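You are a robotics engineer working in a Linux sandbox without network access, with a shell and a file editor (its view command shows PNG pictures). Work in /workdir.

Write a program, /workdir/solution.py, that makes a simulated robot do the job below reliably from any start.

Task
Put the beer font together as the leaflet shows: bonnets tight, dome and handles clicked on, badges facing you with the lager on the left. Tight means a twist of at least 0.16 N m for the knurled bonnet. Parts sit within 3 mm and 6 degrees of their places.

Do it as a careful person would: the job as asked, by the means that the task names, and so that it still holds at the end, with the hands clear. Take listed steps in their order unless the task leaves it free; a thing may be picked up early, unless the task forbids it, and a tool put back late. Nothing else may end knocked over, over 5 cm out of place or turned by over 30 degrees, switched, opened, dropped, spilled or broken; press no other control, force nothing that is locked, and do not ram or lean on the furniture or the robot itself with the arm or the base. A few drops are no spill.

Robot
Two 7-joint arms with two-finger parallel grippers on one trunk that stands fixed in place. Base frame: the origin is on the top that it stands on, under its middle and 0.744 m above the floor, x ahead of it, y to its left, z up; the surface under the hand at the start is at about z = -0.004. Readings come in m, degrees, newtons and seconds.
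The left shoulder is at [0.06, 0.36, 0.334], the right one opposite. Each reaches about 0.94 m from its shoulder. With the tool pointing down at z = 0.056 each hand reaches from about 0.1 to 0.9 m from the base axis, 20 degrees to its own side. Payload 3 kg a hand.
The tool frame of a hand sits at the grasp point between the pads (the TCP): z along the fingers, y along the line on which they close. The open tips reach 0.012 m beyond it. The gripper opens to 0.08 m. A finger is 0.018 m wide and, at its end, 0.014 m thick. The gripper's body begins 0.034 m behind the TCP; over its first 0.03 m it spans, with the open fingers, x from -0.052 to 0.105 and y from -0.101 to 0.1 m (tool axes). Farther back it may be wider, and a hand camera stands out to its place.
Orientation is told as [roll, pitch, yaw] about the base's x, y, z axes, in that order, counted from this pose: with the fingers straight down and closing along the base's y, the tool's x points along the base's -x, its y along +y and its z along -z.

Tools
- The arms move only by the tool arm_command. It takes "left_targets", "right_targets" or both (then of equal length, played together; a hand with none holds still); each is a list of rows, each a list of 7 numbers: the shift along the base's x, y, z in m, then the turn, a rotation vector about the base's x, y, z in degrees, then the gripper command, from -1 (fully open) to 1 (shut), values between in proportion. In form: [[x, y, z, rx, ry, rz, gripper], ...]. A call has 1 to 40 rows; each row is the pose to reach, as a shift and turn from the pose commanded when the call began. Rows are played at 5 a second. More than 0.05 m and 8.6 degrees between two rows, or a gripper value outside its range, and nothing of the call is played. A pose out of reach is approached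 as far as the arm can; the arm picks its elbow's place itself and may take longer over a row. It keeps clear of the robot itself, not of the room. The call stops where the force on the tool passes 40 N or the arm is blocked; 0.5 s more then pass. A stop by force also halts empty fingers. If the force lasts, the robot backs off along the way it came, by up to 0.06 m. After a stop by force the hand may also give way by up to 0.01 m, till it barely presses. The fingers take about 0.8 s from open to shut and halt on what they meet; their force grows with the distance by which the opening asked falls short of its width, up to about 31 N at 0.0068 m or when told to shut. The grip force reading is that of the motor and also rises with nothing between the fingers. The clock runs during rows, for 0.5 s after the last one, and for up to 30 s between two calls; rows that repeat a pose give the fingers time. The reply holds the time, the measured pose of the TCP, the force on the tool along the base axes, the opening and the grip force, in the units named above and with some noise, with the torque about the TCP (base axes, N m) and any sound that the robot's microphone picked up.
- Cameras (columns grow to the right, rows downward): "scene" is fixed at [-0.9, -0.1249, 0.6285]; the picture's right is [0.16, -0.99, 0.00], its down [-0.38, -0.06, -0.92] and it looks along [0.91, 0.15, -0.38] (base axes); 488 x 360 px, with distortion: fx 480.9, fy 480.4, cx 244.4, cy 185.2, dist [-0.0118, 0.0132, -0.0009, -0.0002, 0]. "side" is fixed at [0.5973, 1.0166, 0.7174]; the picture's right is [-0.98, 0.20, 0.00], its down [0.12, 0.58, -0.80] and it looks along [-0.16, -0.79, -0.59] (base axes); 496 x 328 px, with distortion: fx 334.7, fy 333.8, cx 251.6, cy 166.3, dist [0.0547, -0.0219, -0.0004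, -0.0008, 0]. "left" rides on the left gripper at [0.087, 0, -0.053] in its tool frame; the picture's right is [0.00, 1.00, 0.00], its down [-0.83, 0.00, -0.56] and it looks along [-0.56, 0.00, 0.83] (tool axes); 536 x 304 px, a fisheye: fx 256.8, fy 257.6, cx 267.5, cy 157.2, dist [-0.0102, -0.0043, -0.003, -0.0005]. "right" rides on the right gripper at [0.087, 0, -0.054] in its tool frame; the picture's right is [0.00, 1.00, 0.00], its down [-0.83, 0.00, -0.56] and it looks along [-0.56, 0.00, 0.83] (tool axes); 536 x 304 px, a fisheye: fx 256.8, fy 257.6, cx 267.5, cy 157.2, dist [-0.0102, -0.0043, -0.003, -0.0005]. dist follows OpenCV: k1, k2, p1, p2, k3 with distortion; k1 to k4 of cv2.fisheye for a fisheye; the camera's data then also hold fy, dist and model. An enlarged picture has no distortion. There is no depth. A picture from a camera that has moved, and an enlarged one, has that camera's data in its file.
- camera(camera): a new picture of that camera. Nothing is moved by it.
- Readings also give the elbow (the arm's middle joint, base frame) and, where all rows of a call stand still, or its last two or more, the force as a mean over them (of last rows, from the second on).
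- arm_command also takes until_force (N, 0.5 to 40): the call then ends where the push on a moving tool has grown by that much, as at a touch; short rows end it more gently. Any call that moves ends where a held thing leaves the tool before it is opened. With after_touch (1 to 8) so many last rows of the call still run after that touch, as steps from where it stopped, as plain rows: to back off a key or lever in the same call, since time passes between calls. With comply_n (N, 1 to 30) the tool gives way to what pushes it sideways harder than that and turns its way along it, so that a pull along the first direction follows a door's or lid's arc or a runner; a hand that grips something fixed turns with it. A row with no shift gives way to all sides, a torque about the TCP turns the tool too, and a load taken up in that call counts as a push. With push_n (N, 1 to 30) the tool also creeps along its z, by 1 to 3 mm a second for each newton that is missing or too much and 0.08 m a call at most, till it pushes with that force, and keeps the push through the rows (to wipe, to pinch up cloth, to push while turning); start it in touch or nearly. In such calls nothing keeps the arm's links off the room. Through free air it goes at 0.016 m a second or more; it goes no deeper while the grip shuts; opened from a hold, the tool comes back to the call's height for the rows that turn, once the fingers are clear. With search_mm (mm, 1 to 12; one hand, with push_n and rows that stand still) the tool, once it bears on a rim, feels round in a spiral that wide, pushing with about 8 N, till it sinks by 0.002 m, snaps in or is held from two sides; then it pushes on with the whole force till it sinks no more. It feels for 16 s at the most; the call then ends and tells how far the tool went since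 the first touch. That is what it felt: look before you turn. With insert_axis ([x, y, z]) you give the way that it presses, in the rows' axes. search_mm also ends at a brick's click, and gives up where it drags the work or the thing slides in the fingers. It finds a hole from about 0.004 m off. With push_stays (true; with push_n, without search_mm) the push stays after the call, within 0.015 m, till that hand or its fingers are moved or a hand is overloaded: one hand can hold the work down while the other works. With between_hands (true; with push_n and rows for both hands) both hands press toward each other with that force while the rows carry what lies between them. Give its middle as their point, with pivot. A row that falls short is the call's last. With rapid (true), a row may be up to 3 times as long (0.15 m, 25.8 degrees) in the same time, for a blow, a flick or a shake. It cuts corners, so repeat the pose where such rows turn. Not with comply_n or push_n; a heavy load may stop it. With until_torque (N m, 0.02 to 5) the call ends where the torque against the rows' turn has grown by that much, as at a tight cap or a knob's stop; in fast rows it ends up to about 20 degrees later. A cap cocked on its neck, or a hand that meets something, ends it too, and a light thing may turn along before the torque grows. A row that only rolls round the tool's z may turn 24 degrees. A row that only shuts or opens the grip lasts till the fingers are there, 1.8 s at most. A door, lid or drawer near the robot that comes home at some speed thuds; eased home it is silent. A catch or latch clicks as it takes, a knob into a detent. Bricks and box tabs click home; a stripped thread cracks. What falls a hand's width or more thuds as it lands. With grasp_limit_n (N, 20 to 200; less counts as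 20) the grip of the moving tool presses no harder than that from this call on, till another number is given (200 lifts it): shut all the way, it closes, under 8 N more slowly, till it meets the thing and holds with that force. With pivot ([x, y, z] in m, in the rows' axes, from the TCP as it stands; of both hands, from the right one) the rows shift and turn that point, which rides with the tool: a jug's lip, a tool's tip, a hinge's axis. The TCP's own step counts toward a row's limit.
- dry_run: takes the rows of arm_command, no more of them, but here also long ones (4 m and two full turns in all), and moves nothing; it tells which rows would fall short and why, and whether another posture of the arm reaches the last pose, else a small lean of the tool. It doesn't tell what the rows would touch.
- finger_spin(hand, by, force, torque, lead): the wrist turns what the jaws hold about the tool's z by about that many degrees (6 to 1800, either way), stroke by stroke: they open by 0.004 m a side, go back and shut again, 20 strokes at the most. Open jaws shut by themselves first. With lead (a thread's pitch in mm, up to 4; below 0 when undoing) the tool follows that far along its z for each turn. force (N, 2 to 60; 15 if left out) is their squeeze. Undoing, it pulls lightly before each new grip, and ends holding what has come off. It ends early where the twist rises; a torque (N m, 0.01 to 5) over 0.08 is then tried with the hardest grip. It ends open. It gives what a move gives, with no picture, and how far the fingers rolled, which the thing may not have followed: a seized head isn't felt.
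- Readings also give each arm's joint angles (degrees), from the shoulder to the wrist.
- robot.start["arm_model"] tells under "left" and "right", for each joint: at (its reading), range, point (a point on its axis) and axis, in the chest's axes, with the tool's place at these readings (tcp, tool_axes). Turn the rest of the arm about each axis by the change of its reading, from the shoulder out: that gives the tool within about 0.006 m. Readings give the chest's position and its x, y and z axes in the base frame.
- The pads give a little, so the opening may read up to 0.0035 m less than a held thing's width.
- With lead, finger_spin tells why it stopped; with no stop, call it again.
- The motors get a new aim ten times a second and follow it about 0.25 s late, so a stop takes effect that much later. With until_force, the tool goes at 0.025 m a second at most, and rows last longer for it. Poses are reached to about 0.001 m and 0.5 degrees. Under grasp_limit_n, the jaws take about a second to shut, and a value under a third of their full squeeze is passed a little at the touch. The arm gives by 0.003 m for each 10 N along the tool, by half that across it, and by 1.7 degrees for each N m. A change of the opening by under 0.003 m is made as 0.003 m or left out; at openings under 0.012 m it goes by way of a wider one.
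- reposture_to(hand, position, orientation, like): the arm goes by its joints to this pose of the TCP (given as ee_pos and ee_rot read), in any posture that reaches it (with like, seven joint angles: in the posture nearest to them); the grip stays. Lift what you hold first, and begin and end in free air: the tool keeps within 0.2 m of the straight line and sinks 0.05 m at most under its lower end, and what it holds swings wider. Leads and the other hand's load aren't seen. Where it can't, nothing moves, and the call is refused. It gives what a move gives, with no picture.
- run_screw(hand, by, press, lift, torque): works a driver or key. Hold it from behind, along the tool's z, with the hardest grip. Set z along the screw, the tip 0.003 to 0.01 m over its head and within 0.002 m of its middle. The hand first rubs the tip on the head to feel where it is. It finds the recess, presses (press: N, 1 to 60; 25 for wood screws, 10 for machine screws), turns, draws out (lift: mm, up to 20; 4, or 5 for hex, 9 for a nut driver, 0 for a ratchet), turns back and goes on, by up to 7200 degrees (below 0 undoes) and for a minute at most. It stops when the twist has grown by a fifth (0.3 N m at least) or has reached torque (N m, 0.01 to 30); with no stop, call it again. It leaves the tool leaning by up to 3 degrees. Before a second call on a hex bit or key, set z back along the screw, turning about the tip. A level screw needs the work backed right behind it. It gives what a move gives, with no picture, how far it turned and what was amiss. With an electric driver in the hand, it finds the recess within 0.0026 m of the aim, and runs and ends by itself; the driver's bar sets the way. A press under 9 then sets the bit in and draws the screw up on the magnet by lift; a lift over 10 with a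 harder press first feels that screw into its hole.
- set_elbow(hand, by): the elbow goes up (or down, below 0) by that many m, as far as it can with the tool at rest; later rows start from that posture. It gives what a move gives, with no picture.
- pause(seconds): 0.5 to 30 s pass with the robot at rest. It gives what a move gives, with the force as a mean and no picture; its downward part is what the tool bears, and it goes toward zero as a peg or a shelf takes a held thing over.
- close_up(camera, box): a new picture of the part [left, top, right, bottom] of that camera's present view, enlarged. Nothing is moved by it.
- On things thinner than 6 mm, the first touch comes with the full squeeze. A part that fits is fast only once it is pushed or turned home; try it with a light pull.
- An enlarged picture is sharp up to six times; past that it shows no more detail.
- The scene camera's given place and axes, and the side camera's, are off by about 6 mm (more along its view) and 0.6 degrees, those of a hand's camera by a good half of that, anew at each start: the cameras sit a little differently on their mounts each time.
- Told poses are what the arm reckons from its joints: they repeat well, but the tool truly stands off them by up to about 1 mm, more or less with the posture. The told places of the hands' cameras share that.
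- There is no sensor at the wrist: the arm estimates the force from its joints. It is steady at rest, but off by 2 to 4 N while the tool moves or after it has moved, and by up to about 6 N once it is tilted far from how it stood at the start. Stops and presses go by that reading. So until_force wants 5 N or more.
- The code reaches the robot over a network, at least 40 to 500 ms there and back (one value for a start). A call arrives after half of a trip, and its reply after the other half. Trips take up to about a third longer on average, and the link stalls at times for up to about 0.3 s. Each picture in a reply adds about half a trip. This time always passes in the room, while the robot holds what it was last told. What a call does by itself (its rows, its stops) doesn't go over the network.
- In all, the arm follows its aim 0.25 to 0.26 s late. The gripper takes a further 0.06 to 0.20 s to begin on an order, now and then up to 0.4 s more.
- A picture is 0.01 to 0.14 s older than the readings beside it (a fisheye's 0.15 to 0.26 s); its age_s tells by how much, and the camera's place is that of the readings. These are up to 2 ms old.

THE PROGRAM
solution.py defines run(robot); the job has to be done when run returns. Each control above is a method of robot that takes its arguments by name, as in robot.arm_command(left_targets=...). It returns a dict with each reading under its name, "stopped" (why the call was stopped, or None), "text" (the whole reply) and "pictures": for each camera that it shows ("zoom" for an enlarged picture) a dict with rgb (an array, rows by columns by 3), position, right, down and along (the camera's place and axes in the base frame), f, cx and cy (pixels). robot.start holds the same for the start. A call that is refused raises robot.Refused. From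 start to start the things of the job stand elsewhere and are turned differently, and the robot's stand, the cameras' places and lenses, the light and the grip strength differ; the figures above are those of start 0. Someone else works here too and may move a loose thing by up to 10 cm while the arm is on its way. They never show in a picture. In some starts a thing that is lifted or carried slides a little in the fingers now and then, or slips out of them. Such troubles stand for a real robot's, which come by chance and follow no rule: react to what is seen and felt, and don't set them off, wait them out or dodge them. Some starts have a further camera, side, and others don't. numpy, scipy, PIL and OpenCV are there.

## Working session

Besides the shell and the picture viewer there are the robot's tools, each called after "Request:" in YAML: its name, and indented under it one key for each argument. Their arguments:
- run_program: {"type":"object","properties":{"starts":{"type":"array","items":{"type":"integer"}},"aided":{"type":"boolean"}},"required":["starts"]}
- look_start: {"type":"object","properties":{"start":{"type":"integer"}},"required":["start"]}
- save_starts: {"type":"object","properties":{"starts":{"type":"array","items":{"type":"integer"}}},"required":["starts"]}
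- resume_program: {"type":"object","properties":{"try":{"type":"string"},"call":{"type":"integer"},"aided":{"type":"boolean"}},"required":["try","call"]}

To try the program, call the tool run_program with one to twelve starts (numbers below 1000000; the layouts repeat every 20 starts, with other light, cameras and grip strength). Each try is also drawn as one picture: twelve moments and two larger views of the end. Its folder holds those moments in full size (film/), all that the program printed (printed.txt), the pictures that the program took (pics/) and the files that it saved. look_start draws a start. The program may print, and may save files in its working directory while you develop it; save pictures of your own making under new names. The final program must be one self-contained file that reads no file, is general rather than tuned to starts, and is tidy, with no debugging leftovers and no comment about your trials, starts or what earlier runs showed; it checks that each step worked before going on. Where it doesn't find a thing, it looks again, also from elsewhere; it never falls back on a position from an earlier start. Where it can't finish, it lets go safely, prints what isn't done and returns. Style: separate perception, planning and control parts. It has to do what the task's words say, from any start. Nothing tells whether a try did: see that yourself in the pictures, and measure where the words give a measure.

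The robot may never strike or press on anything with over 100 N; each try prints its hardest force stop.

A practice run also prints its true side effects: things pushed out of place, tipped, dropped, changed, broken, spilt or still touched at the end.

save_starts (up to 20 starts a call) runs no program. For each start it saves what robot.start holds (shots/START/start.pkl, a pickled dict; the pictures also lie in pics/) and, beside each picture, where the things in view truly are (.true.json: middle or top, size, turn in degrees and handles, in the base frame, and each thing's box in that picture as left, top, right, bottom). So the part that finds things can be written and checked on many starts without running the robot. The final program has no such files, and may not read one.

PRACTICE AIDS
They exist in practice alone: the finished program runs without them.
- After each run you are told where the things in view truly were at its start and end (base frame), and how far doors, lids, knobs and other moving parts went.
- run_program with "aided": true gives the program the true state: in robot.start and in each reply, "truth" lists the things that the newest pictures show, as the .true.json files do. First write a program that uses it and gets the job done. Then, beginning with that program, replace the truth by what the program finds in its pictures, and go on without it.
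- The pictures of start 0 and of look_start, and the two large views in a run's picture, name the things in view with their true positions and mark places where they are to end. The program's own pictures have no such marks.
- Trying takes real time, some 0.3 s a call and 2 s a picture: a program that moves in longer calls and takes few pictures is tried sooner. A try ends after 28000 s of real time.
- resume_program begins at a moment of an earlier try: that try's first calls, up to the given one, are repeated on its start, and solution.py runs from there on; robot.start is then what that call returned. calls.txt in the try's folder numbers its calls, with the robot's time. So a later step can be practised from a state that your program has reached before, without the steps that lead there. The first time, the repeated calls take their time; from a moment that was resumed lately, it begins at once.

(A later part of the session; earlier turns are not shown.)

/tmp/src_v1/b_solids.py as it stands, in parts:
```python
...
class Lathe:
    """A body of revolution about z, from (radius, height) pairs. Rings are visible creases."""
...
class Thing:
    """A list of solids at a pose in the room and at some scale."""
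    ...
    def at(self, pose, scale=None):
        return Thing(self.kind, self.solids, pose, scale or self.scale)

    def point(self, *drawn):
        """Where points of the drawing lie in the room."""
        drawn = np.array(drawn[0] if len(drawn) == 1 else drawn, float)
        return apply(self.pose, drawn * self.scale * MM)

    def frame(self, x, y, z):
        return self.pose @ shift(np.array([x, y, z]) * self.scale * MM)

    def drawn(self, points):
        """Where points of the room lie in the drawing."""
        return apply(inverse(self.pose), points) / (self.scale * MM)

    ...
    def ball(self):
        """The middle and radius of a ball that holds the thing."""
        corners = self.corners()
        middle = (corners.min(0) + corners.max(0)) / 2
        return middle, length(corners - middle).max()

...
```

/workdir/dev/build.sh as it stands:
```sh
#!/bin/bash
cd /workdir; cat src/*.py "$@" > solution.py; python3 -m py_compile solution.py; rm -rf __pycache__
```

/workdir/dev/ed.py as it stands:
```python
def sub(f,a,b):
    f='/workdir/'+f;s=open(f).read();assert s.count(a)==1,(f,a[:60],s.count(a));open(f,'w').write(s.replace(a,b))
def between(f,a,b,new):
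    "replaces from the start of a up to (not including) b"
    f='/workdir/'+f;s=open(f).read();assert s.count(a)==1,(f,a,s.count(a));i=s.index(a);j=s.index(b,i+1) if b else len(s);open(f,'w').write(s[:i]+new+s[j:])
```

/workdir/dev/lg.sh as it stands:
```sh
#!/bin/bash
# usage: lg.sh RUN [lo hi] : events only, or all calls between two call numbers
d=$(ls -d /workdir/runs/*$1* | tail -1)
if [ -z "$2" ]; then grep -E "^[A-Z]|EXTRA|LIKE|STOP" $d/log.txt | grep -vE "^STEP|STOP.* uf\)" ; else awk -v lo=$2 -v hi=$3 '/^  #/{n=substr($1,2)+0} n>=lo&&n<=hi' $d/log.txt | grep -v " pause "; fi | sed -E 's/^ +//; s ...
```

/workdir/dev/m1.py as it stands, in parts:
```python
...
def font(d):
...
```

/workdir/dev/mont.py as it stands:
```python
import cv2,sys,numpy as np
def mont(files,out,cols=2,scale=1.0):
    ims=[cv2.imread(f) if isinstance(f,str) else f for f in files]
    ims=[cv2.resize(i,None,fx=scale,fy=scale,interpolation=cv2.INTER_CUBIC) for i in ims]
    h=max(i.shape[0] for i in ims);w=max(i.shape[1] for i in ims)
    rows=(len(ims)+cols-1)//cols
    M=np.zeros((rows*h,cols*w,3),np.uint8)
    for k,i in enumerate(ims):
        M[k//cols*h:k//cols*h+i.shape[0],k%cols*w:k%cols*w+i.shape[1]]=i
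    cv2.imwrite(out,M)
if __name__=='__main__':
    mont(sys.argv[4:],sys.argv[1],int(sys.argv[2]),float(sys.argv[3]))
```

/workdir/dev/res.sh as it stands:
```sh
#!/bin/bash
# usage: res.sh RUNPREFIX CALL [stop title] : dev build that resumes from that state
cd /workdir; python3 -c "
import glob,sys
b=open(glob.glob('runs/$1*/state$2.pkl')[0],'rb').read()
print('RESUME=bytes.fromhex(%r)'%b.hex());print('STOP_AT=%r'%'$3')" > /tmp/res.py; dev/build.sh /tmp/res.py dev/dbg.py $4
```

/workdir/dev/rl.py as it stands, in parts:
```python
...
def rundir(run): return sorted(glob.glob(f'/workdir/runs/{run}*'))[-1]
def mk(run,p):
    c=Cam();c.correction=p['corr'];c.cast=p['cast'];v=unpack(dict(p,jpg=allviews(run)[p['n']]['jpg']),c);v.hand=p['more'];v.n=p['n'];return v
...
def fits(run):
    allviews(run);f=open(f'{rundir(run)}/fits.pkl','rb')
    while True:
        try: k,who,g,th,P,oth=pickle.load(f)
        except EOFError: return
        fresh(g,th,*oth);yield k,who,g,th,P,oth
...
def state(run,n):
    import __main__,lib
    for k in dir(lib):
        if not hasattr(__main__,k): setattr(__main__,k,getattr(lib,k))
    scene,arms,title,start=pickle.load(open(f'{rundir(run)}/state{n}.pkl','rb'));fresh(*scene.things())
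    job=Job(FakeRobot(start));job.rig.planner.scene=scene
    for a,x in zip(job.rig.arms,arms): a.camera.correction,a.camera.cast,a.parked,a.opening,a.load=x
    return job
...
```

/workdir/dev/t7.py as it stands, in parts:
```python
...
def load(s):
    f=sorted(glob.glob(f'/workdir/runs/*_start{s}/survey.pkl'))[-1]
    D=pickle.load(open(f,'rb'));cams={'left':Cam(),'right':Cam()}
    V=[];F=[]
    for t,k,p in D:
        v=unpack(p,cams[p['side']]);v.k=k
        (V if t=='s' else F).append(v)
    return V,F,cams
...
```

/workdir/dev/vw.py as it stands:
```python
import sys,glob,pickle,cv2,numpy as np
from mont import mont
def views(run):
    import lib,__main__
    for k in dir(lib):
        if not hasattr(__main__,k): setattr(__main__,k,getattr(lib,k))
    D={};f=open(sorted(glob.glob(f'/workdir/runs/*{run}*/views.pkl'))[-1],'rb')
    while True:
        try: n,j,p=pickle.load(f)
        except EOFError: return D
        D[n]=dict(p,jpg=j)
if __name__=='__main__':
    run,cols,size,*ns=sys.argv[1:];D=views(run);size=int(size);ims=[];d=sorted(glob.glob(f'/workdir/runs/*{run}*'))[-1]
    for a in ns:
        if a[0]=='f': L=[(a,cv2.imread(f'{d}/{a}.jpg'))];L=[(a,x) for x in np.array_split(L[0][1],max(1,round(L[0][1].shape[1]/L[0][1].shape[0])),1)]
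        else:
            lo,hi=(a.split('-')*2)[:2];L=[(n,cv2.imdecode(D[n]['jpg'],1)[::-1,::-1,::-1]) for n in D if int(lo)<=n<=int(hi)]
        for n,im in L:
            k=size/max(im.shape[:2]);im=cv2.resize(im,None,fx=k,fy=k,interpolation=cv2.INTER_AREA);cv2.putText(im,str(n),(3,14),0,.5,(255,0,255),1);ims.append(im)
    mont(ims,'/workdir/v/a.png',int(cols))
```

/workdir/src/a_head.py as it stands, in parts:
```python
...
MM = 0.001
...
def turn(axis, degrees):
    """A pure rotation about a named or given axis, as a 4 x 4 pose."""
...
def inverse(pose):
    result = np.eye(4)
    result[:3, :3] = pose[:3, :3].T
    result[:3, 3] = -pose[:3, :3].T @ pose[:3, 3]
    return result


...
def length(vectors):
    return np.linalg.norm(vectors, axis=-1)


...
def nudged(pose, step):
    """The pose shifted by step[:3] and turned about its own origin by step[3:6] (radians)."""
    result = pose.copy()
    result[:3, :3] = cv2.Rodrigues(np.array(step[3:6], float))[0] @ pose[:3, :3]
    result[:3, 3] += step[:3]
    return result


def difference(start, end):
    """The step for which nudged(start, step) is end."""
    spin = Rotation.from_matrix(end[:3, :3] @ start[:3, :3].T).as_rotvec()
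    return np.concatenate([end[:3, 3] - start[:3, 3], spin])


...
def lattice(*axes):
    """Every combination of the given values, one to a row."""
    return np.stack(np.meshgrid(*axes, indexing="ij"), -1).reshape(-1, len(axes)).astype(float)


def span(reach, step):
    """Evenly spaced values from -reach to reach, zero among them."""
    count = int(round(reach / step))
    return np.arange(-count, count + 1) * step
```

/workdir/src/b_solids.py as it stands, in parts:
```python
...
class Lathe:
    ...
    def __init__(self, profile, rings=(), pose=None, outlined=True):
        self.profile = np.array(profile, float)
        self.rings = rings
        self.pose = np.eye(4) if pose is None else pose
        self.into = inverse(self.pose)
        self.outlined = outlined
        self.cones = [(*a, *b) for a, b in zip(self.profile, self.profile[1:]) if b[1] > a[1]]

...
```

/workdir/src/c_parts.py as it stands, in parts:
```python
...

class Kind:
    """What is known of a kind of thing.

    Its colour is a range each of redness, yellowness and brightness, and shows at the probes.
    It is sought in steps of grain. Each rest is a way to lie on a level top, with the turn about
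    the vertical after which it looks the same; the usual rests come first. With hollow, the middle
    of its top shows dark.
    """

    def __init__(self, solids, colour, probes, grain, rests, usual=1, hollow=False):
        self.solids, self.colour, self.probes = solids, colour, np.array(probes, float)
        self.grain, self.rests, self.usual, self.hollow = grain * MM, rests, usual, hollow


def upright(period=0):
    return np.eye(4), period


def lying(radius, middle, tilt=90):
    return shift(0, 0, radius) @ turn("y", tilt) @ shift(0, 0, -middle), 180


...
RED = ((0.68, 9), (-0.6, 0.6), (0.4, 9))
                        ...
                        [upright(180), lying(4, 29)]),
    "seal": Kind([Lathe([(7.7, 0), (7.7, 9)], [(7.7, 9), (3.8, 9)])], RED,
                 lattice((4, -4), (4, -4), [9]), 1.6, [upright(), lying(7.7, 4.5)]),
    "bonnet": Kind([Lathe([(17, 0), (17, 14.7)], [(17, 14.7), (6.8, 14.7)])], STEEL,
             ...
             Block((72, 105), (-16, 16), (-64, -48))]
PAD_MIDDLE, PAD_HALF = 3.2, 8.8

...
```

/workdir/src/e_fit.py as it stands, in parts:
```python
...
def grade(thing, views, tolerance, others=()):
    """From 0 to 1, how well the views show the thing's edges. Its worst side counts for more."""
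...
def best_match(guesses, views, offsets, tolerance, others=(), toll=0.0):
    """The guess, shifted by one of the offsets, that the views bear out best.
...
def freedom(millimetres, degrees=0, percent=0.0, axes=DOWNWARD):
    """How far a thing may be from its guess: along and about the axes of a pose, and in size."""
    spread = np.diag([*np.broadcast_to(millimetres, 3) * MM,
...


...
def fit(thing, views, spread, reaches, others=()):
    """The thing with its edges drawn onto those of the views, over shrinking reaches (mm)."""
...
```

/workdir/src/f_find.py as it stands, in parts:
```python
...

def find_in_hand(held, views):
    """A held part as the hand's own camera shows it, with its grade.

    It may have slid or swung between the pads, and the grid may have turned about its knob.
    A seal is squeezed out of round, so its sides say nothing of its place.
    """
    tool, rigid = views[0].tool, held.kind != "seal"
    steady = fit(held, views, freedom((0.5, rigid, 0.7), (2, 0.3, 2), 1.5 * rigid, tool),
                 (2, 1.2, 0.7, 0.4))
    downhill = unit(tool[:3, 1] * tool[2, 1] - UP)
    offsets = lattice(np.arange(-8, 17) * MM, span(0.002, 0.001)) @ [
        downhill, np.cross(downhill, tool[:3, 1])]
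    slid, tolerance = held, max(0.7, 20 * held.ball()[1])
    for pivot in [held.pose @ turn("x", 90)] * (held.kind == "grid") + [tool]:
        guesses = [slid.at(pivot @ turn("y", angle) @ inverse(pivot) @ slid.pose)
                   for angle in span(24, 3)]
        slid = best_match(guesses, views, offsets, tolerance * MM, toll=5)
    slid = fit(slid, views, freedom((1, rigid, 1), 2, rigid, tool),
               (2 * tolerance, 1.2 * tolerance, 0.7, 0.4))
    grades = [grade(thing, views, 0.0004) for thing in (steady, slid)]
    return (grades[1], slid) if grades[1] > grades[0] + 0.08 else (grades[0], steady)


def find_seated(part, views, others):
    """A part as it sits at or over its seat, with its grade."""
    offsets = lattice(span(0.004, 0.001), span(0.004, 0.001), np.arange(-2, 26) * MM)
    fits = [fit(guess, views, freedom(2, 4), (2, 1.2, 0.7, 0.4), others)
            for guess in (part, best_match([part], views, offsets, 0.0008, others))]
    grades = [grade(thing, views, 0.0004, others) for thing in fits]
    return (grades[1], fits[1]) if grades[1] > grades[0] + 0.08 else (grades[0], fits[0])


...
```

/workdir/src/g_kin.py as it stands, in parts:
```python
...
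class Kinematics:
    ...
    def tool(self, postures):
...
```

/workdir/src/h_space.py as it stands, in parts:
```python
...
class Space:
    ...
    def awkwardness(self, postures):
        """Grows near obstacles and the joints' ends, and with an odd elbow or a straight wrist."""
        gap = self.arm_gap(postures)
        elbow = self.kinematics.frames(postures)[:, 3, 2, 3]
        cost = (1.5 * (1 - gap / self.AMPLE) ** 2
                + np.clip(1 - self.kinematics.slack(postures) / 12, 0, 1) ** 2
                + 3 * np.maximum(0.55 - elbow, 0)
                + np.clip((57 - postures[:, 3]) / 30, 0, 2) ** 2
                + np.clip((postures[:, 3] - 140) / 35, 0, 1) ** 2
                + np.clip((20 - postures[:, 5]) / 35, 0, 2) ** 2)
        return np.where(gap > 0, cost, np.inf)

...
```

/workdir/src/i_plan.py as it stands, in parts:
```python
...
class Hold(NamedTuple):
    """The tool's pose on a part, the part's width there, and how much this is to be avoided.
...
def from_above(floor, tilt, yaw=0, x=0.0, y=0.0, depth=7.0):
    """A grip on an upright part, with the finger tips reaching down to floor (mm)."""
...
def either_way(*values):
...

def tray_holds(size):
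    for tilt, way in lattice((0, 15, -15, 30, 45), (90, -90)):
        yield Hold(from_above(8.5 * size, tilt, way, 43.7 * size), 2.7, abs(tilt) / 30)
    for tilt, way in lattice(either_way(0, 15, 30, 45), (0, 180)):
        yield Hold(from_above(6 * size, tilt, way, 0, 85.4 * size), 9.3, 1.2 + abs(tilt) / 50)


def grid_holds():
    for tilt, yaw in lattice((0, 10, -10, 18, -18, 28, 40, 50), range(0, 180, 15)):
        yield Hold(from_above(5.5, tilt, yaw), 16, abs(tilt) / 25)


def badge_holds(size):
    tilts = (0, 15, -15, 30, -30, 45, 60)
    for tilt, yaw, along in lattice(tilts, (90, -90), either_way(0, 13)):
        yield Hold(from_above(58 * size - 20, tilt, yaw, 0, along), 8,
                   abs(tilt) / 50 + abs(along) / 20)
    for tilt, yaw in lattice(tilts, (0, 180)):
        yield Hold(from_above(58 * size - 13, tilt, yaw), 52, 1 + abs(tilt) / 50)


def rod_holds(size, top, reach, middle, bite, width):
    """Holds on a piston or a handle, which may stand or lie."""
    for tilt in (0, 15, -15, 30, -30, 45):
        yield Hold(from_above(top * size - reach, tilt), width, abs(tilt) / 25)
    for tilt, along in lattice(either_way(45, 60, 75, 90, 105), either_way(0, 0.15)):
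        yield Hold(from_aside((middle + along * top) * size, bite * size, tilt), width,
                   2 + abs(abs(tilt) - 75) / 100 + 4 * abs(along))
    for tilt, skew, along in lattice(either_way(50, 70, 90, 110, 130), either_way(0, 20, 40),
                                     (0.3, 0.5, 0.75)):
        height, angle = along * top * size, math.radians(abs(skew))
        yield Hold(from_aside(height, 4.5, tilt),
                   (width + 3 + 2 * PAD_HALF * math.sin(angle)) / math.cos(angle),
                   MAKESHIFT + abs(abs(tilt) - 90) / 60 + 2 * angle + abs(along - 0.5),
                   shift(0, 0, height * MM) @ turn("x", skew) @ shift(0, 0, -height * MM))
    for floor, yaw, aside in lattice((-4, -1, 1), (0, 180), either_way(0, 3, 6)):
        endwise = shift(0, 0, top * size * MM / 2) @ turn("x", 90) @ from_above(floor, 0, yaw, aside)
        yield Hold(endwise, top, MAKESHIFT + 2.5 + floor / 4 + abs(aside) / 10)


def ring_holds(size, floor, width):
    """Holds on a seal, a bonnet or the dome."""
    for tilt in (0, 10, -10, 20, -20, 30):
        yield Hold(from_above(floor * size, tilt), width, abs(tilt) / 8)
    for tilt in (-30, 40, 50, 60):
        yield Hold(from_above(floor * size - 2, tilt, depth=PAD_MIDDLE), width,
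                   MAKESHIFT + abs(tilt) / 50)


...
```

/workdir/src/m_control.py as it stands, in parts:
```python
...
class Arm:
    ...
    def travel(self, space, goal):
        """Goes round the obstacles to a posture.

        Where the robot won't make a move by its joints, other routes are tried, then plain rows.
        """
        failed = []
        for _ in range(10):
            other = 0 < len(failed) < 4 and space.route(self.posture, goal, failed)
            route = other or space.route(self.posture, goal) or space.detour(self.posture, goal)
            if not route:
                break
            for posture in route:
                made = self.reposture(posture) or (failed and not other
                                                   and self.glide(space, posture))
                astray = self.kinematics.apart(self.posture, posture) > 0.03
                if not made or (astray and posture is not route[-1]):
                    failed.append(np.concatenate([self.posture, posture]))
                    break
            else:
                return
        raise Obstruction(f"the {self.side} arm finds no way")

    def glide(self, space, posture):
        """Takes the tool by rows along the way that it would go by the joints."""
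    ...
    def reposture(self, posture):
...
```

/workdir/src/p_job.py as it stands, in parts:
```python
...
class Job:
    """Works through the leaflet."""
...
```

```bash
cd /workdir; cat > dev/ev.sh <<'EOF'
#!/bin/bash
# short list of events: plans, troubles, weak fits, verdicts
for r in "$@"; do echo "== $r"; W=${W:-150} /workdir/dev/lg.sh $r | awk '/^FIT/{m=$NF; if(m~/^m/ && substr(m,2)+0<0.33) print; next} /^LOAD/{next} /^FASTEN.*True/{next} /^SEEK .* 32 /{next} /LIKE/&&!/STOP/{next} /finge .*STOP/{next} /until_torque.*STOP/{next} /EXTRA \{.heard/{next} {print}' | sed -E "s/'//g; s/ tilt [0-9]\/[0-9]//; s/\(\[/[/; s/\]\)/]/; s/ ,/,/g"; done
EOF
chmod +x dev/ev.sh; dev/ev.sh 024
```

```text
== 024
CHOOSE @1 drip tray (right,tilt,-30,1.8,1.1,0.024) 4s
#38 r 3x[0.0,0.0,0.0] push_n=10 search_mm=4 insert_axis=[0,0,-1] [272.3,105.5,21.3] F [1.9,-2.8,-3.4] w 9.5 31.2  STOP row 3 (right hand): it sank and
ENTER drip tray True [2.66 0.95 1.34] T[-3.6 0.6 -0.9]
SEEN drip tray (True,[2.22,0.94,0.04],T[-3.2 0.7 0.5])
CHOOSE @48 drip grid (left,tilt,28,1.12,0.08,0.031) 5s
REFUSED reposture_to left [84. -5. 0. 140. -27. 43. -109.] [0.14 -0.12 0.25] it found no way there; nothing moved
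ENTER drip grid True [0.2 -0.17 -0.84] T[-0.5 -0.2 1.]
FIT10 seen_on_seat grid [0.59 -0.12 0.1] [0.1 0.3 0.24] s1.000 g0.03>0.28 m0.28
SEEN drip grid (True,[0.58,0.15,0.18],T[-0.9 -0.5 -0.1])
CHOOSE @94 left seal (right,tilt,0,0.0,0.84,0.031) 6s
FIT14 check_load seal [0.05 0.05 -0.2] [0.57 -0.05 -0.03] s1.000 g0.32>0.32 m0.32
ENTER left seal True [-0.01 0.51 1.74] T[0.4 -0.1 0.5]
SEEN left seal (True,[0.58,0.31,1.28],T[-0.1 0.2 1.])
CHOOSE @130 left piston (right,tilt,0,0.0,0.1,0.027) 1s
ENTER left piston True [0.93 1.49 -2.56] T[-0.3 -1.1 2.]
SEEN left piston (True,[0.28,0.14,-0.17],T[-0.8 -0.9 0.4])
CHOOSE @165 left bonnet (right,tilt,0,0.0,0.45,0.051) 4s
ENTER left bonnet True [-0.27 0.01 4.97] T[0.7 -1.4 1.4]
#189 finge r by=1800 force=15 torque=0.3 lead=1.5 [300.7,77.1,229.1] F [1.4,-0.7,-0.3] w 55.5 0.1  EXTRA {fingers rolled: 1060.0,strokes: 7}
SEEN left bonnet (True,[0.02,-0.04,0.3],T[0.4 -1.2 1.4])
CHOOSE @201 right seal (right,tilt,0,0.0,1.61,0.031) 3s
REFUSED reposture_to right [-47. 34. 121. 111. 6. 100. -98.] [0.2 0.02 0.5] it found no way there; nothing moved
REFUSED reposture_to right [-57. 30. 125. 109. -24. 88. -184.] [0.35 0.03 0.5] it found no way there; nothing moved
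REFUSED reposture_to right [-61. 32. 127. 122. 2. 126. -92.] [0.19 -0.13 0.45] it found no way there; nothing moved
REFUSED reposture_to right [-64. 35. 134. 119. -10. 116. -139.] [0.23 -0.09 0.46] it found no way there; nothing moved
REFUSED reposture_to right [-57. 30. 125. 109. -24. 88. -184.] [0.35 0.03 0.5] it found no way there; nothing moved
REFUSED reposture_to right [-42. 10. 96. 126. -11. 83. -195.] [0.33 -0.03 0.28] it found no way there; nothing moved
ENTER right seal True [0.07 0.67 1.56] T[0.6 2.6 2.2]
FIT30 seen_on_seat seal [5.73 0.25 -0.86] [-2.29 -2.8 -0.06] s1.000 g0.11>0.21 m0.21
SEEN right seal (False,[1.27,4.93,0.92],T[-0.9 -5.2 -2.1] tilt 33/4)
MEND seal right 0.0 0.9327801501396338
FIT32 seen_on_seat seal [5.5 -1.3 -1.6] [1.27 -3.16 0.02] s1.000 g0.03>0.26 m0.26
SEEN right seal (False,[2.12,4.55,1.49],T[-1.7 -5. -1.8] tilt 33/3)
SETBACK the right seal is not in its place
CHOOSE @255 right seal (right,tilt,0,0.0,0.84,0.031) 2s
FIT33 inspect seal [-0. -0.88 -0.] [-0.01 0.33 1.11] s1.000 g0.15>0.20 m0.18
SETBACK the seal is not where it was
SEEK seal 8 [] 0s
SEEK seal 24 [] 3s
SEEK seal 8 [] 0s
SEEK seal 8 [] 0s
SEEK seal 8 [] 0s
SEEK seal 8 [] 0s
SEEK seal 8 [] 0s
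SEEK seal 8 [] 0s
SEEK seal 8 [] 0s
SEEK seal 8 [] 0s
SEEK seal 8 [] 0s
SEEK seal 8 [] 0s
SEEK seal 0 [] 0s
SEEK seal 8 [] 0s
SEEK seal 8 [] 0s
SEEK seal 0 [] 0s
SEEK seal 8 [] 0s
SEEK seal 8 [] 0s
SEEK seal 24 [] 2s
SEEK seal 8 [] 0s
SEEK seal 8 [] 0s
SEEK seal 8 [] 0s
SEEK seal 8 [] 0s
SEEK seal 8 [] 0s
SEEK seal 8 [] 0s
SEEK seal 8 [] 0s
SEEK seal 8 [] 0s
SEEK seal 8 [] 0s
SEEK seal 8 [] 0s
SEEK seal 8 [] 0s
SEEK seal 8 [] 0s
SEEK seal 8 [] 0s
SEEK seal 0 [] 0s
SEEK seal 0 [] 0s
```

```bash
cd /workdir/dev; sed -i 's#/^SEEK .\* 32 /{next}#/^SEEK .* 32 /{next} /^SEEK.* \\[\\] /{next}#' ev.sh; W=150 ./lg.sh 024 212 246 | grep -v REFUSED; W=120 ./lg.sh 024 | grep font_in; python3 vw.py 024 4 330 f27 f28 f29 f30 f32
```

```text
#212 r 3x[0.0,0.0,0.0] grasp_limit_n=20 [323.7,189.6,8.3] F [0.4,-1.4,1.1] w 12.2 17.1  
#213 r 4x[0.3,0.0,35.0] [323.9,189.5,42.7] F [1.0,-1.8,-0.5] w 12.2 17.5  
#214 r 4x[-0.2,-0.9,40.0] [323.6,188.7,82.9] F [2.0,-0.5,-1.1] w 12.2 17.7  
FIT27 check_load seal [-2.58 0.06 2.11] [0.73 -1.12 0.01] s1.000 g0.28>0.42 m0.42
LOAD T[-0.7 2.2 2.5] tilt 0/0
#217 repos r [322.8,189.3,332.9] F [1.5,-0.4,0.0] w 12.2 17.6 [126,23,-70,106,24,66,117]  
#218 repos r [126.5,-56.6,315.8] F [-1.0,-1.7,1.0] w 12.2 17.5 [-3,-29,56,139,40,111,-58]  
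#219 r 16x[23.0,-0.2,-19.1] [149.7,-56.9,296.6] F [-0.9,-1.3,-0.1] w 12.2 18.3  
#220 r 15x[21.0,5.5,-9.5] [170.5,-51.6,286.2] F [-1.6,-1.5,0.8] w 12.2 17.4  
#221 r 15x[22.1,12.0,-0.6] [192.1,-39.4,286.6] F [-1.3,-2.7,0.9] w 12.2 17.5  
#222 r 15x[24.4,17.8,10.3] [216.6,-21.7,296.7] F [-0.9,-2.2,1.7] w 12.2 17.0  
#223 r 15x[28.1,21.0,24.1] [244.7,-0.3,320.1] F [-0.6,-2.4,1.4] w 12.2 17.1  
#224 r 15x[32.7,19.6,40.8] [277.6,19.3,361.9] F [-0.1,-1.6,1.3] w 12.2 17.4  
#225 r 15x[37.2,11.4,59.7] [314.9,30.5,421.5] F [0.5,-0.3,-0.1] w 12.2 17.8  
#226 r 15x[39.5,-4.9,78.6] [354.1,25.9,499.3] F [0.1,-0.6,-0.3] w 12.2 17.0  
#227 r 16x[8.6,-6.5,-97.1] [362.5,19.3,402.5] F [0.5,-0.3,-0.2] w 12.2 17.1  
#228 r 16x[-3.5,-19.0,-74.6] [359.1,0.1,327.8] F [1.0,-1.9,1.3] w 12.2 17.7  
#229 r 15x[-12.5,-18.6,-41.4] [346.9,-17.7,286.8] F [0.7,-1.3,0.1] w 12.2 17.2  
#230 r 15x[-14.4,-15.0,-12.0] [332.5,-33.9,274.9] F [-0.8,-1.3,1.3] w 12.2 17.7  
#231 repos r [325.0,32.4,500.3] F [0.2,-1.7,2.2] w 12.2 17.0 [-31,17,98,92,-10,110,-193]  
#232 repos r [293.8,-54.2,309.4] F [1.5,-1.0,0.2] w 12.2 17.6 [-68,48,126,148,-41,70,-171]  
#235 r 4x[-0.1,0.3,-40.3] uf=12 [293.6,-53.6,268.9] F [0.9,-1.2,-0.3] w 12.0 16.8  
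FIT28 font_in font [-1.53 -0.78 -0.78] [-0. 0.01 0.] s1.000 g0.11>0.42 
FIT29 check_load seal [0.21 -0.06 0.52] [-0.77 0.02 -0.01] s1.000 g0.12>0.36 m0.36
LOAD T[0.6 2.5 1.9] tilt 0/1
#239 r 3x[-0.9,-1.6,-24.7] uf=12 [292.9,-55.8,244.2] F [1.0,-0.5,-0.4] w 12.0 16.7  
#240 r 4x[0.0,0.0,-7.2] uf=7 [292.9,-54.7,238.8] F [0.5,-0.3,1.4] w 12.0 17.0  STOP row 4 (right uf) 
ENTER right seal True [0.07 0.67 1.56] T[0.6 2.6 2.2] tilt 1/0
FASTEN right seal True
#241 r 3x[0.0,0.0,0.0] [292.9,-54.7,238.8] F [0.6,-0.2,1.2] w 27.9 0.0  
#242 r 4x[-0.6,-0.6,35.0] [291.7,-56.2,274.4] F [2.0,-0.3,-0.6] w 27.9 0.1  
#245 r 5x[0.0,0.0,40.0] [292.2,-55.6,313.9] F [1.4,-0.7,-0.2] w 27.9 0.1  
FIT30 seen_on_seat seal [5.73 0.25 -0.86] [-2.29 -2.8 -0.06] s1.000 g0.11>0.21 m0.21
SEEN right seal (False,([1.27,4.93,0.92]),'T[-0.9 -5.2 -2.1] tilt 33/4')
MEND seal right 0.0 0.9327801501396338
FIT3 font_in font [-0.63 -1.35 0.27] [0. 0. 0.] s1.000 g0.24>0.44 
FIT8 font_in font [0.07 0.4 -0.22] [-0. 0.01 0.01] s1.000 g0.57>0.62 
FIT13 font_in font [0.1 -1.03 -0.25] [0.05 -0.02 0.03] s1.000 g0.12>0.56 
FIT18 font_in font [-0.18 0.57 -0.] [0.03 0.03 -0.02] s1.000 g0.43>0.51 
FIT23 font_in font [-1.43 0.68 0.88] [0.04 0.02 -0.] s1.000 g0.14>0.40 
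FIT28 font_in font [-1.53 -0.78 -0.78] [-0. 0.01 0.] s1.000 g0.11>0.42 
FIT31 font_in font [-1.74 -0.59 0.21] [0.03 0.02 0.01] s1.000 g0.02>0.45 
```

View /workdir/v/a.png

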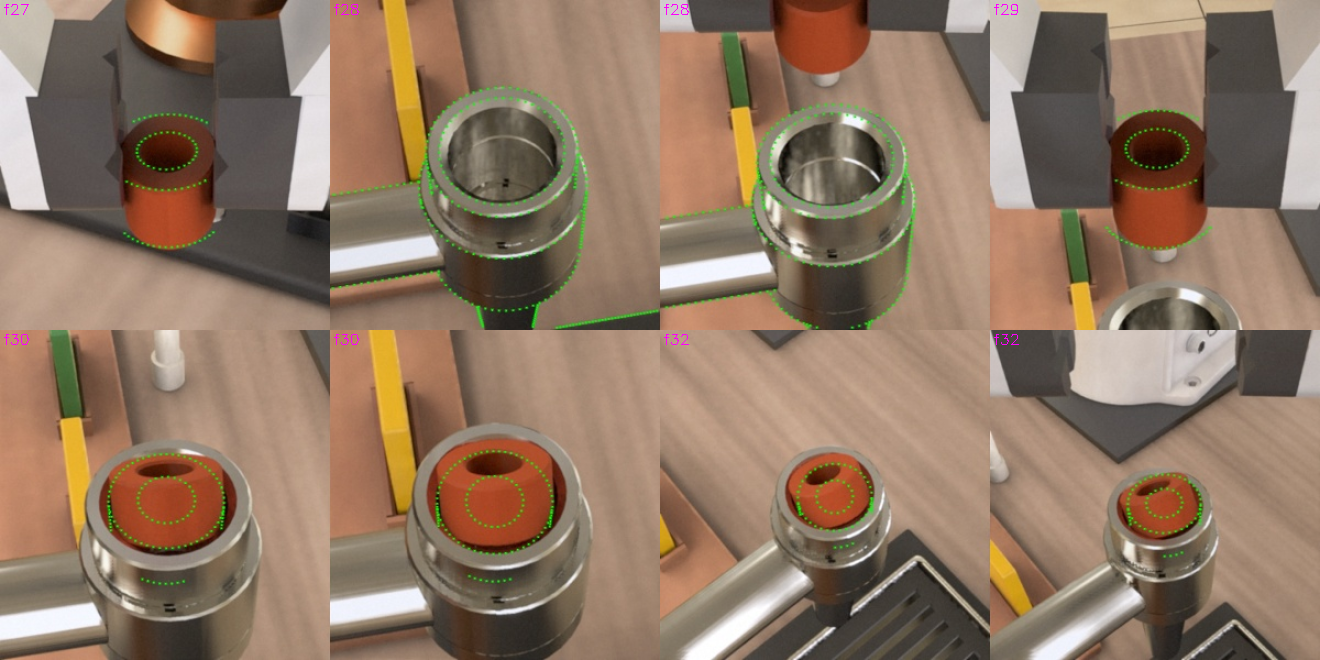

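```bash
cd /workdir/dev; W=150 ./lg.sh 024 | sed -n 2,9p; python3 vw.py 024 4 370 f1 f2 f4; cat > t15.py <<'EOF'
from rl import *
job=state('018_start11',67);K=job.rig.arms[0].kinematics
data,lp=pickle.load(open(f'{rundir("022")}/probe.pkl','rb'))
out=[]
for ok,a,b,*_ in data:
    T=K.tool(np.linspace(a,b,25));tot=sum(np.degrees(length(difference(x,y)[3:])) for x,y in zip(T,T[1:]));d=difference(T[0],T[-1])
    dev=max(np.degrees(length(difference(nudged(T[0],d*k/24),T[k])[3:])) for k in range(25));out.append((ok is not False,tot,dev))
out=np.array(out);ok=out[:,0]>0
print('refused',out[~ok,1:].round().astype(int).tolist());print('accepted',np.percentile(out[ok,1:],(50,75,90,100),axis=0).round().tolist())
EOF
python3 t15.py
```

```text
FIT1 inspect tray [-5.46 0.13 3.48] [0.28 0.06 -0.25] s1.000 g0.12>0.33 m0.35
FIT2 check_load tray [0.35 -0.39 0.16] [-1.74 -0.11 -0.86] s1.015 g0.05>0.41 m0.41
LOAD T[4.6 2. 1.7] tilt 0/1
#24 repos r [412.1,66.4,410.0] F [1.3,-3.0,-3.1] w 9.6 30.8 [73,0,-9,112,-45,79,63] LIKE [104. 1. -39. 112. -45. 79. 63.]  
FIT3 font_in font [-0.63 -1.35 0.27] [0. 0. 0.] s1.000 g0.24>0.44 
FIT4 check_load tray [1.26 -0.3 1.23] [0.29 -2.31 0.77] s1.008 g-0.06>0.44 m0.44
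LOAD T[-4.3 1.5 -1.7] tilt 1/2
#38 r 3x[0.0,0.0,0.0] push_n=10 search_mm=4 insert_axis=[0,0,-1] [272.3,105.5,21.3] F [1.9,-2.8,-3.4] w 9.5 31.2  STOP row 3 (right hand): it sank and
refused [[82, 8], [139, 19], [177, 15], [182, 28], [80, 10], [67, 4], [99, 28], [137, 15], [188, 180], [107, 5], [69, 3], [217, 178], [144, 9], [45, 4], [60, 5], [80, 11], [191, 180], [217, 180], [105, 8]]
accepted [[72.0, 3.0], [123.0, 7.0], [170.0, 13.0], [218.0, 180.0]]
```

View /workdir/v/a.png

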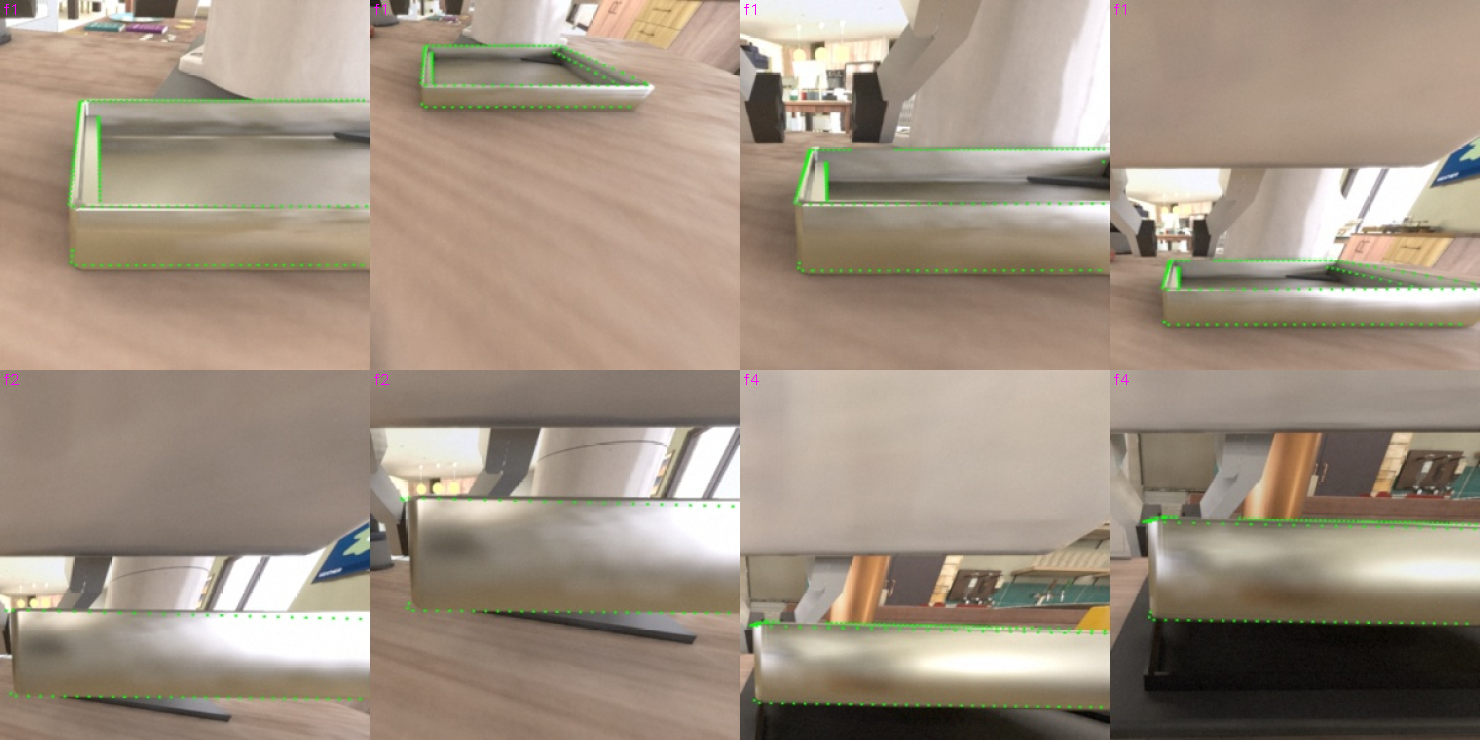

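```bash
cd /workdir/dev && python3 - <<'EOF'
from ed import *
sub('src/b_solids.py','''        self.into = inverse(self.pose)
        self.outlined = outlined
        self.cones''','''        self.into = np.linalg.inv(self.pose)
        self.outlined = outlined
        self.cones''')
sub('src/c_parts.py','''class Kind:''','''def seal_shape(width=15.4):
    """A seal, which fingers can squeeze to a smaller width along y."""
    return [Lathe([(7.7, 0), (7.7, 9)], [(7.7, 9), (3.8, 9)], np.diag([1, width / 15.4, 1, 1]))]


class Kind:''')
sub('src/c_parts.py','''Kind([Lathe([(7.7, 0), (7.7, 9)], [(7.7, 9), (3.8, 9)])], RED,
                 lattice((4, -4), (4, -4), [9]), 1.6, [upright(), lying(7.7, 4.5)]),''','''Kind(seal_shape(), RED, lattice((4, -4), (4, -4), [9]), 1.6,
                 [upright(), lying(7.7, 4.5)]),''')
sub('src/c_parts.py','PAD_MIDDLE, PAD_HALF = 3.2, 8.8','PAD_MIDDLE, PAD_HALF, PAD_GIVE = 3.2, 8.8, 2.4')
between('src/f_find.py','def find_in_hand(','def find_seated(','''def find_in_hand(held, views):
    """A held part as the hand's own camera shows it, with its grade.

    It may have slid or swung between the pads, and the grid may have turned about its knob.
    """
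    tool = views[0].tool
    if held.kind == "seal":
        held = Thing("seal", seal_shape((views[0].opening / MM + PAD_GIVE) / held.scale),
                     held.pose, held.scale)
    steady = fit(held, views, freedom((0.4, 1, 0.7), (2, 0.3, 2), 1.5, tool), (2, 1.2, 0.7, 0.4))
    offsets = np.outer(np.arange(-8, 17) * MM, tool[:3, 2])
    slid, tolerance = held, max(0.7, 20 * held.ball()[1])
    for pivot in [held.pose @ turn("x", 90)] * (held.kind == "grid") + [tool]:
        guesses = [slid.at(pivot @ turn("y", angle) @ inverse(pivot) @ slid.pose)
                   for angle in span(24, 3)]
        slid = best_match(guesses, views, offsets, tolerance * MM, toll=5)
    slid = fit(slid, views, freedom((0.6, 1, 1), 2, 1.5, tool),
               (2 * tolerance, 1.2 * tolerance, 0.7, 0.4))
    grades = [grade(thing, views, 0.0004) for thing in (steady, slid)]
    return (grades[1], slid) if grades[1] > grades[0] + 0.08 else (grades[0], steady)


''')
f='src/i_plan.py'
sub(f,'''def tray_holds(''','''def slant(tilt):
    """How much a tilt is to be avoided. One below zero also flattens the camera's view."""
    return tilt if tilt > 0 else -2 * tilt


def tray_holds(''')
sub(f,'2.7, abs(tilt) / 30)','2.7, slant(tilt) / 30)')
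sub(f,'''    for tilt, way in lattice(either_way(0, 15, 30, 45), (0, 180)):
        yield Hold(from_above(6 * size, tilt, way, 0, 85.4 * size), 9.3, 1.2 + abs(tilt) / 50)''','''        yield Hold(from_above(6 * size, tilt, way + 90, 0, 85.4 * size), 9.3,
                   1.2 + slant(tilt) / 40)''')
sub(f,'16, abs(tilt) / 25)','16, slant(tilt) / 25)')
sub(f,'abs(tilt) / 50 + abs(along) / 20)','slant(tilt) / 50 + abs(along) / 20)')
sub(f,'52, 1 + abs(tilt) / 50)','52, 1 + slant(tilt) / 50)')
sub(f,'width, abs(tilt) / 25)','width, slant(tilt) / 25)')
sub(f,'width, abs(tilt) / 8)','width, (abs(tilt) + slant(tilt)) / 16)')
sub('src/h_space.py','''                + 3 * np.maximum(0.55 - elbow, 0)
''','''                + 3 * np.maximum(0.55 - elbow, 0) + (postures[:, 2] / 150) ** 2
''')
sub('src/m_control.py','''                made = self.reposture(posture) or (failed and not other
                                                   and self.glide(space, posture))
''','''                made = (self.reposture(posture)
                        or all(map(self.reposture, np.linspace(self.posture, posture, 5)[1:]))
                        or (failed and not other and self.glide(space, posture)))
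''')
sub('src/m_control.py',"Where the robot won't make a move by its joints, other routes are tried, then plain rows.","A move that the robot turns down is tried in stages, by other routes, then as plain rows.")
EOF
cat > t16.py <<'EOF'
from rl import *
import sys,time
for run in sys.argv[2:]:
  print(run,end=': ')
  for k,who,g,th,P,oth in fits(run):
    if who!='check_load' or sys.argv[1] not in g.kind+'*': continue
    V=[mk(run,p) for p in P];t=time.time();m,s=find_in_hand(g,V);R=V[0].tool[:3,:3]
    print(f'{k} {g.kind[:4]} {m:.2f}',((s.point(g.drawn(g.ball()[0]))-g.ball()[0])@R*1e3).round(1),f'{s.scale/g.scale:.3f}',end='; ')
  print()
EOF
python3 t16.py '*' 024 018_start11 020 | sed -E 's/ +/ /g'
```

```text
024: 2 tray 0.40 [ 0.2 -0.2 -0. ] 1.023; 4 tray 0.33 [-0.5 -0.2 2.1] 1.004; 7 grid 0.53 [0.1 0.2 0.1] 1.005; 9 grid 0.50 [ 0.1 -0.2 0.5] 1.002; 12 seal 0.56 [-0.1 -0.2 -0.1] 0.995; 14 seal 0.48 [-0. -0.4 -0.2] 0.999; 17 pist 0.53 [ 0. -0. -0.6] 1.013; 19 pist 0.40 [ 0.3 -0.5 0.2] 1.008; 22 bonn 0.48 [-0. -0.1 -0.1] 1.002; 24 bonn 0.50 [ 0.1 -0.2 0.4] 1.001; 27 seal 0.56 [ 0. -0.1 0.3] 0.994; 29 seal 0.51 [ 0.2 -0. 0.6] 0.999; 
018_start11: 2 tray 0.48 [ 0. -0.3 -1.7] 1.000; 4 tray 0.60 [-0. -0.2 -1.9] 0.999; 7 grid 0.55 [ 0. 0.1 -0.2] 1.005; 9 grid 0.62 [-0.1 -0.1 -0.4] 1.001; 12 seal 0.39 [0.1 0.3 0.5] 0.993; 14 seal 0.39 [-0. -0.2 0. ] 0.997; 16 seal 0.37 [1.2 0.2 0.1] 0.984; 18 seal 0.39 [-0.1 -0.4 0.3] 0.975; 21 pist 0.46 [0.3 0.3 0.1] 1.012; 23 pist 0.35 [ 0.1 0. -0.1] 1.007; 26 bonn 0.39 [-0. 0.4 -0.1] 1.001; 28 bonn 0.60 [ 0.2 -0.1 0.8] 1.000; 
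020: 4 tray 0.41 [-0. 0.5 -0. ] 0.992; 5 tray 0.41 [-0.1 -0.8 -0.1] 0.996; 6 tray 0.13 [-3.2 0.2 -0.1] 0.999; 14 tray 0.38 [-0. -0.4 -0.1] 1.001; 15 tray 0.31 [-0.1 -0.2 5.9] 1.002; 17 tray 0.43 [ 0.2 -0.9 0.5] 1.000; 19 tray 0.35 [-0. -0. -0.3] 1.004; 22 grid 0.49 [-0. 0.1 0.2] 0.998; 23 grid 0.52 [-0. 0.1 0.1] 0.996; 
```

```bash
cd /workdir && cat > dev/x5.py <<'EOF'

_i0=_install
def _install(S):
    _i0(S);p0=Job.prepare
    def prepare(self):
        p0(self);sc=self.rig.scene;st=self.steps.pop(0);s=[p for p in sc.loose if p.kind=='seal'][0];sc.loose.remove(s);sc.fitted[st]=s.at(sc.font.frame(*st.seat))
    Job.prepare=prepare
EOF
dev/res.sh 024 201 "" dev/x5.py; grep -n "" runs/024_start12/calls.txt | sed -n '311,317p' | cut -c1-120
```

```text
311:311 582.3 s close_up
312:312 584.0 s arm_command
313:313 585.0 s pause
314:314 585.1 s close_up
315:315 589.7 s arm_command
316:316 592.0 s reposture_to
317:317 595.9 s reposture_to
```

Request:
resume_program:
  try: "024_start12"
  call: 314
  aided: true

```text
start 12: the program ran to its end; ended at 1146 s after 274 calls; force stops 0; side effects: none; picture: runs/025_start12/film.png
truly, at the start (base frame, m): steel drip tray middle [0.215, 0.345, 0.005], turned 111.0 degrees; black drip grid middle [0.136, -0.182, 0.003], turned -75.0 degrees; red seat seal middle [0.35, 0.235, -0.003], turned 35.0 degrees; white piston middle [0.24, -0.322, 0.019], turned -102.0 degrees; yellow lager badge middle [0.302, -0.206, 0.035], turned -94.0 degrees; red seat seal middle [0.324, 0.19, -0.003], turned 62.0 degrees; white piston middle [0.579, -0.129, 0.019], turned 27.0 degrees; green cider badge middle [0.295, -0.315, 0.035], turned -94.0 degrees; knurled bonnet middle [0.403, 0.2, 0.0], turned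 125.0 degrees; black tap handle middle [0.492, -0.11, 0.005], turned -165.0 degrees; knurled bonnet middle [0.413, 0.283, 0.0], turned 27.0 degrees; black tap handle middle [0.461, -0.27, 0.005], turned -106.0 degrees; copper dome cap middle [0.139, 0.053, 0.007], turned -138.0 degrees; pillar candle middle [0.899, -0.229, 0.158], turned 86.0 degrees; pillar candle middle [0.891, -0.358, 0.147], turned 86.0 degrees; font leaflet middle [0.583, 0.352, 0.115], turned -89.0 degrees
truly, at the end (base frame, m): steel drip tray middle [0.266, 0.013, 0.012], turned -94.0 degrees; black drip grid middle [0.265, 0.012, 0.028], turned 86.0 degrees; red seat seal middle [0.301, 0.078, 0.199], turned 78.0 degrees; white piston middle [0.292, -0.057, 0.231], turned 136.0 degrees; yellow lager badge middle [0.382, 0.073, 0.252], turned -94.0 degrees; red seat seal middle [0.292, -0.057, 0.199], turned 49.0 degrees; white piston middle [0.301, 0.077, 0.231], turned 101.0 degrees; green cider badge middle [0.374, -0.062, 0.252], turned -93.0 degrees; knurled bonnet middle [0.293, -0.057, 0.22], turned -133.0 degrees; black tap handle middle [0.292, -0.057, 0.277], turned 37.0 degrees; knurled bonnet middle [0.301, 0.077, 0.22], turned -20.0 degrees; black tap handle middle [0.301, 0.077, 0.277], turned 148.0 degrees; copper dome cap middle [0.378, 0.005, 0.253], turned 50.0 degrees
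right piston: done
right bonnet: done
dome: done
lager badge: done
cider badge: done
left handle: done
right handle: done
The font is put together.
```

```bash
cd /workdir; dev/ev.sh 025
```

```text
== 025
CHOOSE @1 right piston (left,tilt,15,0.6,1.92,0.027) 2s
ENTER right piston True [0.96 -1.65 -3.95] T[-1. 0.2 2.8]
SEEN right piston (True,[-0.56,0.45,0.9],T[-0.5 -0.8 -1.4])
CHOOSE @40 right bonnet (left,tilt,0,0.0,0.57,0.051) 3s
ENTER right bonnet True [-0.73 -0.25 9.57] T[1.7 -1.2 -1.6]
#66 finge l by=1800 force=15 torque=0.3 lead=1.5 [292.9,-57.1,233.8] F [-1.6,0.6,-0.9] w 54.3 0.1  EXTRA {fingers rolled: 1120.0,strokes: 7}
SEEN right bonnet (True,[0.49,0.01,-1.54],T[-0.6 -0.4 1.4])
CHOOSE @78 dome (right,tilt,0,0.0,0.3,0.07) 1s
#108 r 3x[0.0,0.0,0.0] push_n=10 search_mm=4 insert_axis=[0,0,-1] [379.2,5.6,266.1] F [0.6,-0.6,1.9] w 54.5 29.6  STOP row 3 (right hand): it sank and
ENTER dome True [-1.25 -0.45 2.97] T[0.3 0.3 0.5]
SEEN dome (True,[-0.79,-0.08,1.5],T[-0.1 -0.1 0.1])
CHOOSE @118 lager badge (left,tilt,15,0.3,0.34,0.023) 1s
ENTER lager badge True [0.37 -1. 0.5] T[-0.2 0.8 1.5]
SEEN lager badge (True,[-0.39,1.46,0.6],T[-0.6 -0. 0.4])
CHOOSE @152 cider badge (left,tilt,-15,0.6,0.35,0.023) 1s
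ENTER cider badge True [-0.1 -0.11 1.27] T[-0.1 -0.2 0.2]
SEEN cider badge (True,[-0.09,-0.26,1.01],T[-0.1 -0.3 0.5])
CHOOSE @184 left handle (right,tilt,75,2.0,0.37,0.04) 7s
FIT29 check_load handle [0.28 -0.33 -0.36] [-0.37 0. -1.36] s1.008 g0.05>0.11 m0.11
ENTER left handle True [0.14 -0.21 -2.1] T[0. 0.4 3.5]
SEEN left handle (True,[-0.88,0.61,0.57],T[0.3 -0.6 -0.3])
CHOOSE @221 right handle (left,tilt,105,2.3,1.75,0.04) 20s
#253 l 3x[0.0,0.0,0.0] push_n=10 search_mm=4 insert_axis=[0,0,-1] [295.8,-57.7,283.0] F [-3.0,9.3,5.7] w 24.8 30.4  EXTRA {the left tool went since t
ENTER right handle True [4.96 0.41 -2.26] T[-2.1 -0.8 2.5]
SEEN right handle (False,[-1.94,-0.9,0.4],T[-0.3 0.4 -1.4])
MEND handle left 0.0 0.002994785708591042
SEEN right handle (True,[-0.9,-0.29,0.2],T[-0.5 -0.4 -0.8])
```

```bash
cd /workdir/dev; W=140 ./lg.sh 025 236 262; python3 vw.py 025 5 290 f28 f29 f31 f33 f34 f35 f36 f37
```

```text
#236 l 8x[-7.0,8.7,-34.2] uf=7 [490.0,-101.8,9.6] F [-0.1,1.3,-0.7] w 33.5 0.1  
#237 l 3x[0.0,0.0,0.0] grasp_limit_n=200 [490.2,-101.7,9.4] F [0.0,1.4,-0.7] w 25.1 31.2  
#238 l 4x[2.6,1.9,34.9] [492.7,-100.3,44.2] F [-0.2,0.4,-1.5] w 25.1 31.0  
#239 l 4x[7.8,-9.6,38.0] [500.7,-109.7,82.7] F [0.6,0.7,-2.6] w 25.1 31.2  
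FIT32 check_load handle [-0.04 0.34 -0.2] [-0.3 0.18 0.71] s0.999 g0.55>0.72 m0.72
LOAD T[-0.4 -1.3 0.8] tilt 87/88
#242 repos l [500.5,-110.4,332.2] F [0.7,1.2,-0.8] w 25.1 30.8 [76,37,-42,72,19,97,-32]  
#243 repos l [330.8,-5.2,487.8] F [0.6,3.3,0.5] w 25.1 30.7 [60,5,20,108,-62,125,-66]  
#244 repos l [288.9,-58.3,373.0] F [1.1,4.0,-0.6] w 25.1 30.7 [51,17,40,126,-86,126,-39]  
#247 l 4x[0.1,0.5,-39.6] uf=12 [288.8,-57.0,333.6] F [-0.6,3.7,0.7] w 25.1 30.6  
FIT33 font_in font [0.45 0.86 1.44] [-0. 0. 0.01] s1.000 g-0.00>0.62 
FIT34 check_load handle [0.26 -0.2 -0.24] [-0.08 0.11 0.03] s1.006 g0.46>0.52 m0.52
LOAD T[0. 0.2 -0.7] tilt 0/0
#251 l 3x[1.9,-0.2,-25.1] uf=12 [290.7,-57.7,308.6] F [-1.3,4.4,-0.4] w 25.1 30.8  
#252 l 15x[0.0,0.0,-34.4] uf=7 [290.8,-57.6,305.0] F [-0.8,3.8,-0.2] w 25.1 31.2  STOP row 4 (left uf) 
#253 l 3x[0.0,0.0,0.0] push_n=10 search_mm=4 insert_axis=[0,0,-1] [295.8,-57.7,283.0] F [-3.0,9.3,5.7] w 24.8 30.4  EXTRA {'the left tool we
#254 l 4x[0.0,0.0,-9.0] uf=7 [295.9,-57.9,283.5] F [-0.1,6.0,4.1] w 24.8 31.1  STOP row 3 (left uf) 
ENTER right handle True [4.96 0.41 -2.26] T[-2.1 -0.8 2.5] tilt 6/0
#255 l 1x[0.0,0.0,0.0] [296.0,-57.9,283.7] F [0.0,6.1,4.7] w 24.8 30.8  
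#256 l 13x[0.0,0.0,-20.0] uf=30 [296.3,-58.1,272.1] F [-5.0,10.3,28.0] w 24.2 31.3  EXTRA {'heard': 'snap'}
FASTEN right handle True
#257 l 3x[0.0,0.0,0.0] [296.2,-57.9,272.8] F [0.1,3.1,0.3] w 41.0 0.1  
#258 l 4x[-29.9,-15.2,0.3] [266.1,-73.5,262.5] F [1.6,3.7,-0.2] w 41.0 0.2  
#261 l 4x[0.0,0.0,40.0] [266.1,-73.1,303.1] F [-0.1,5.2,1.7] w 41.0 0.1  
FIT35 seen_on_seat handle [1.16 -0.09 -2.71] [-0.08 0.91 0.16] s1.000 g0.31>0.67 m0.67
SEEN right handle (False,([-1.94,-0.9 ,0.4]),'T[-0.3 0.4 -1.4] tilt 0/1')
```

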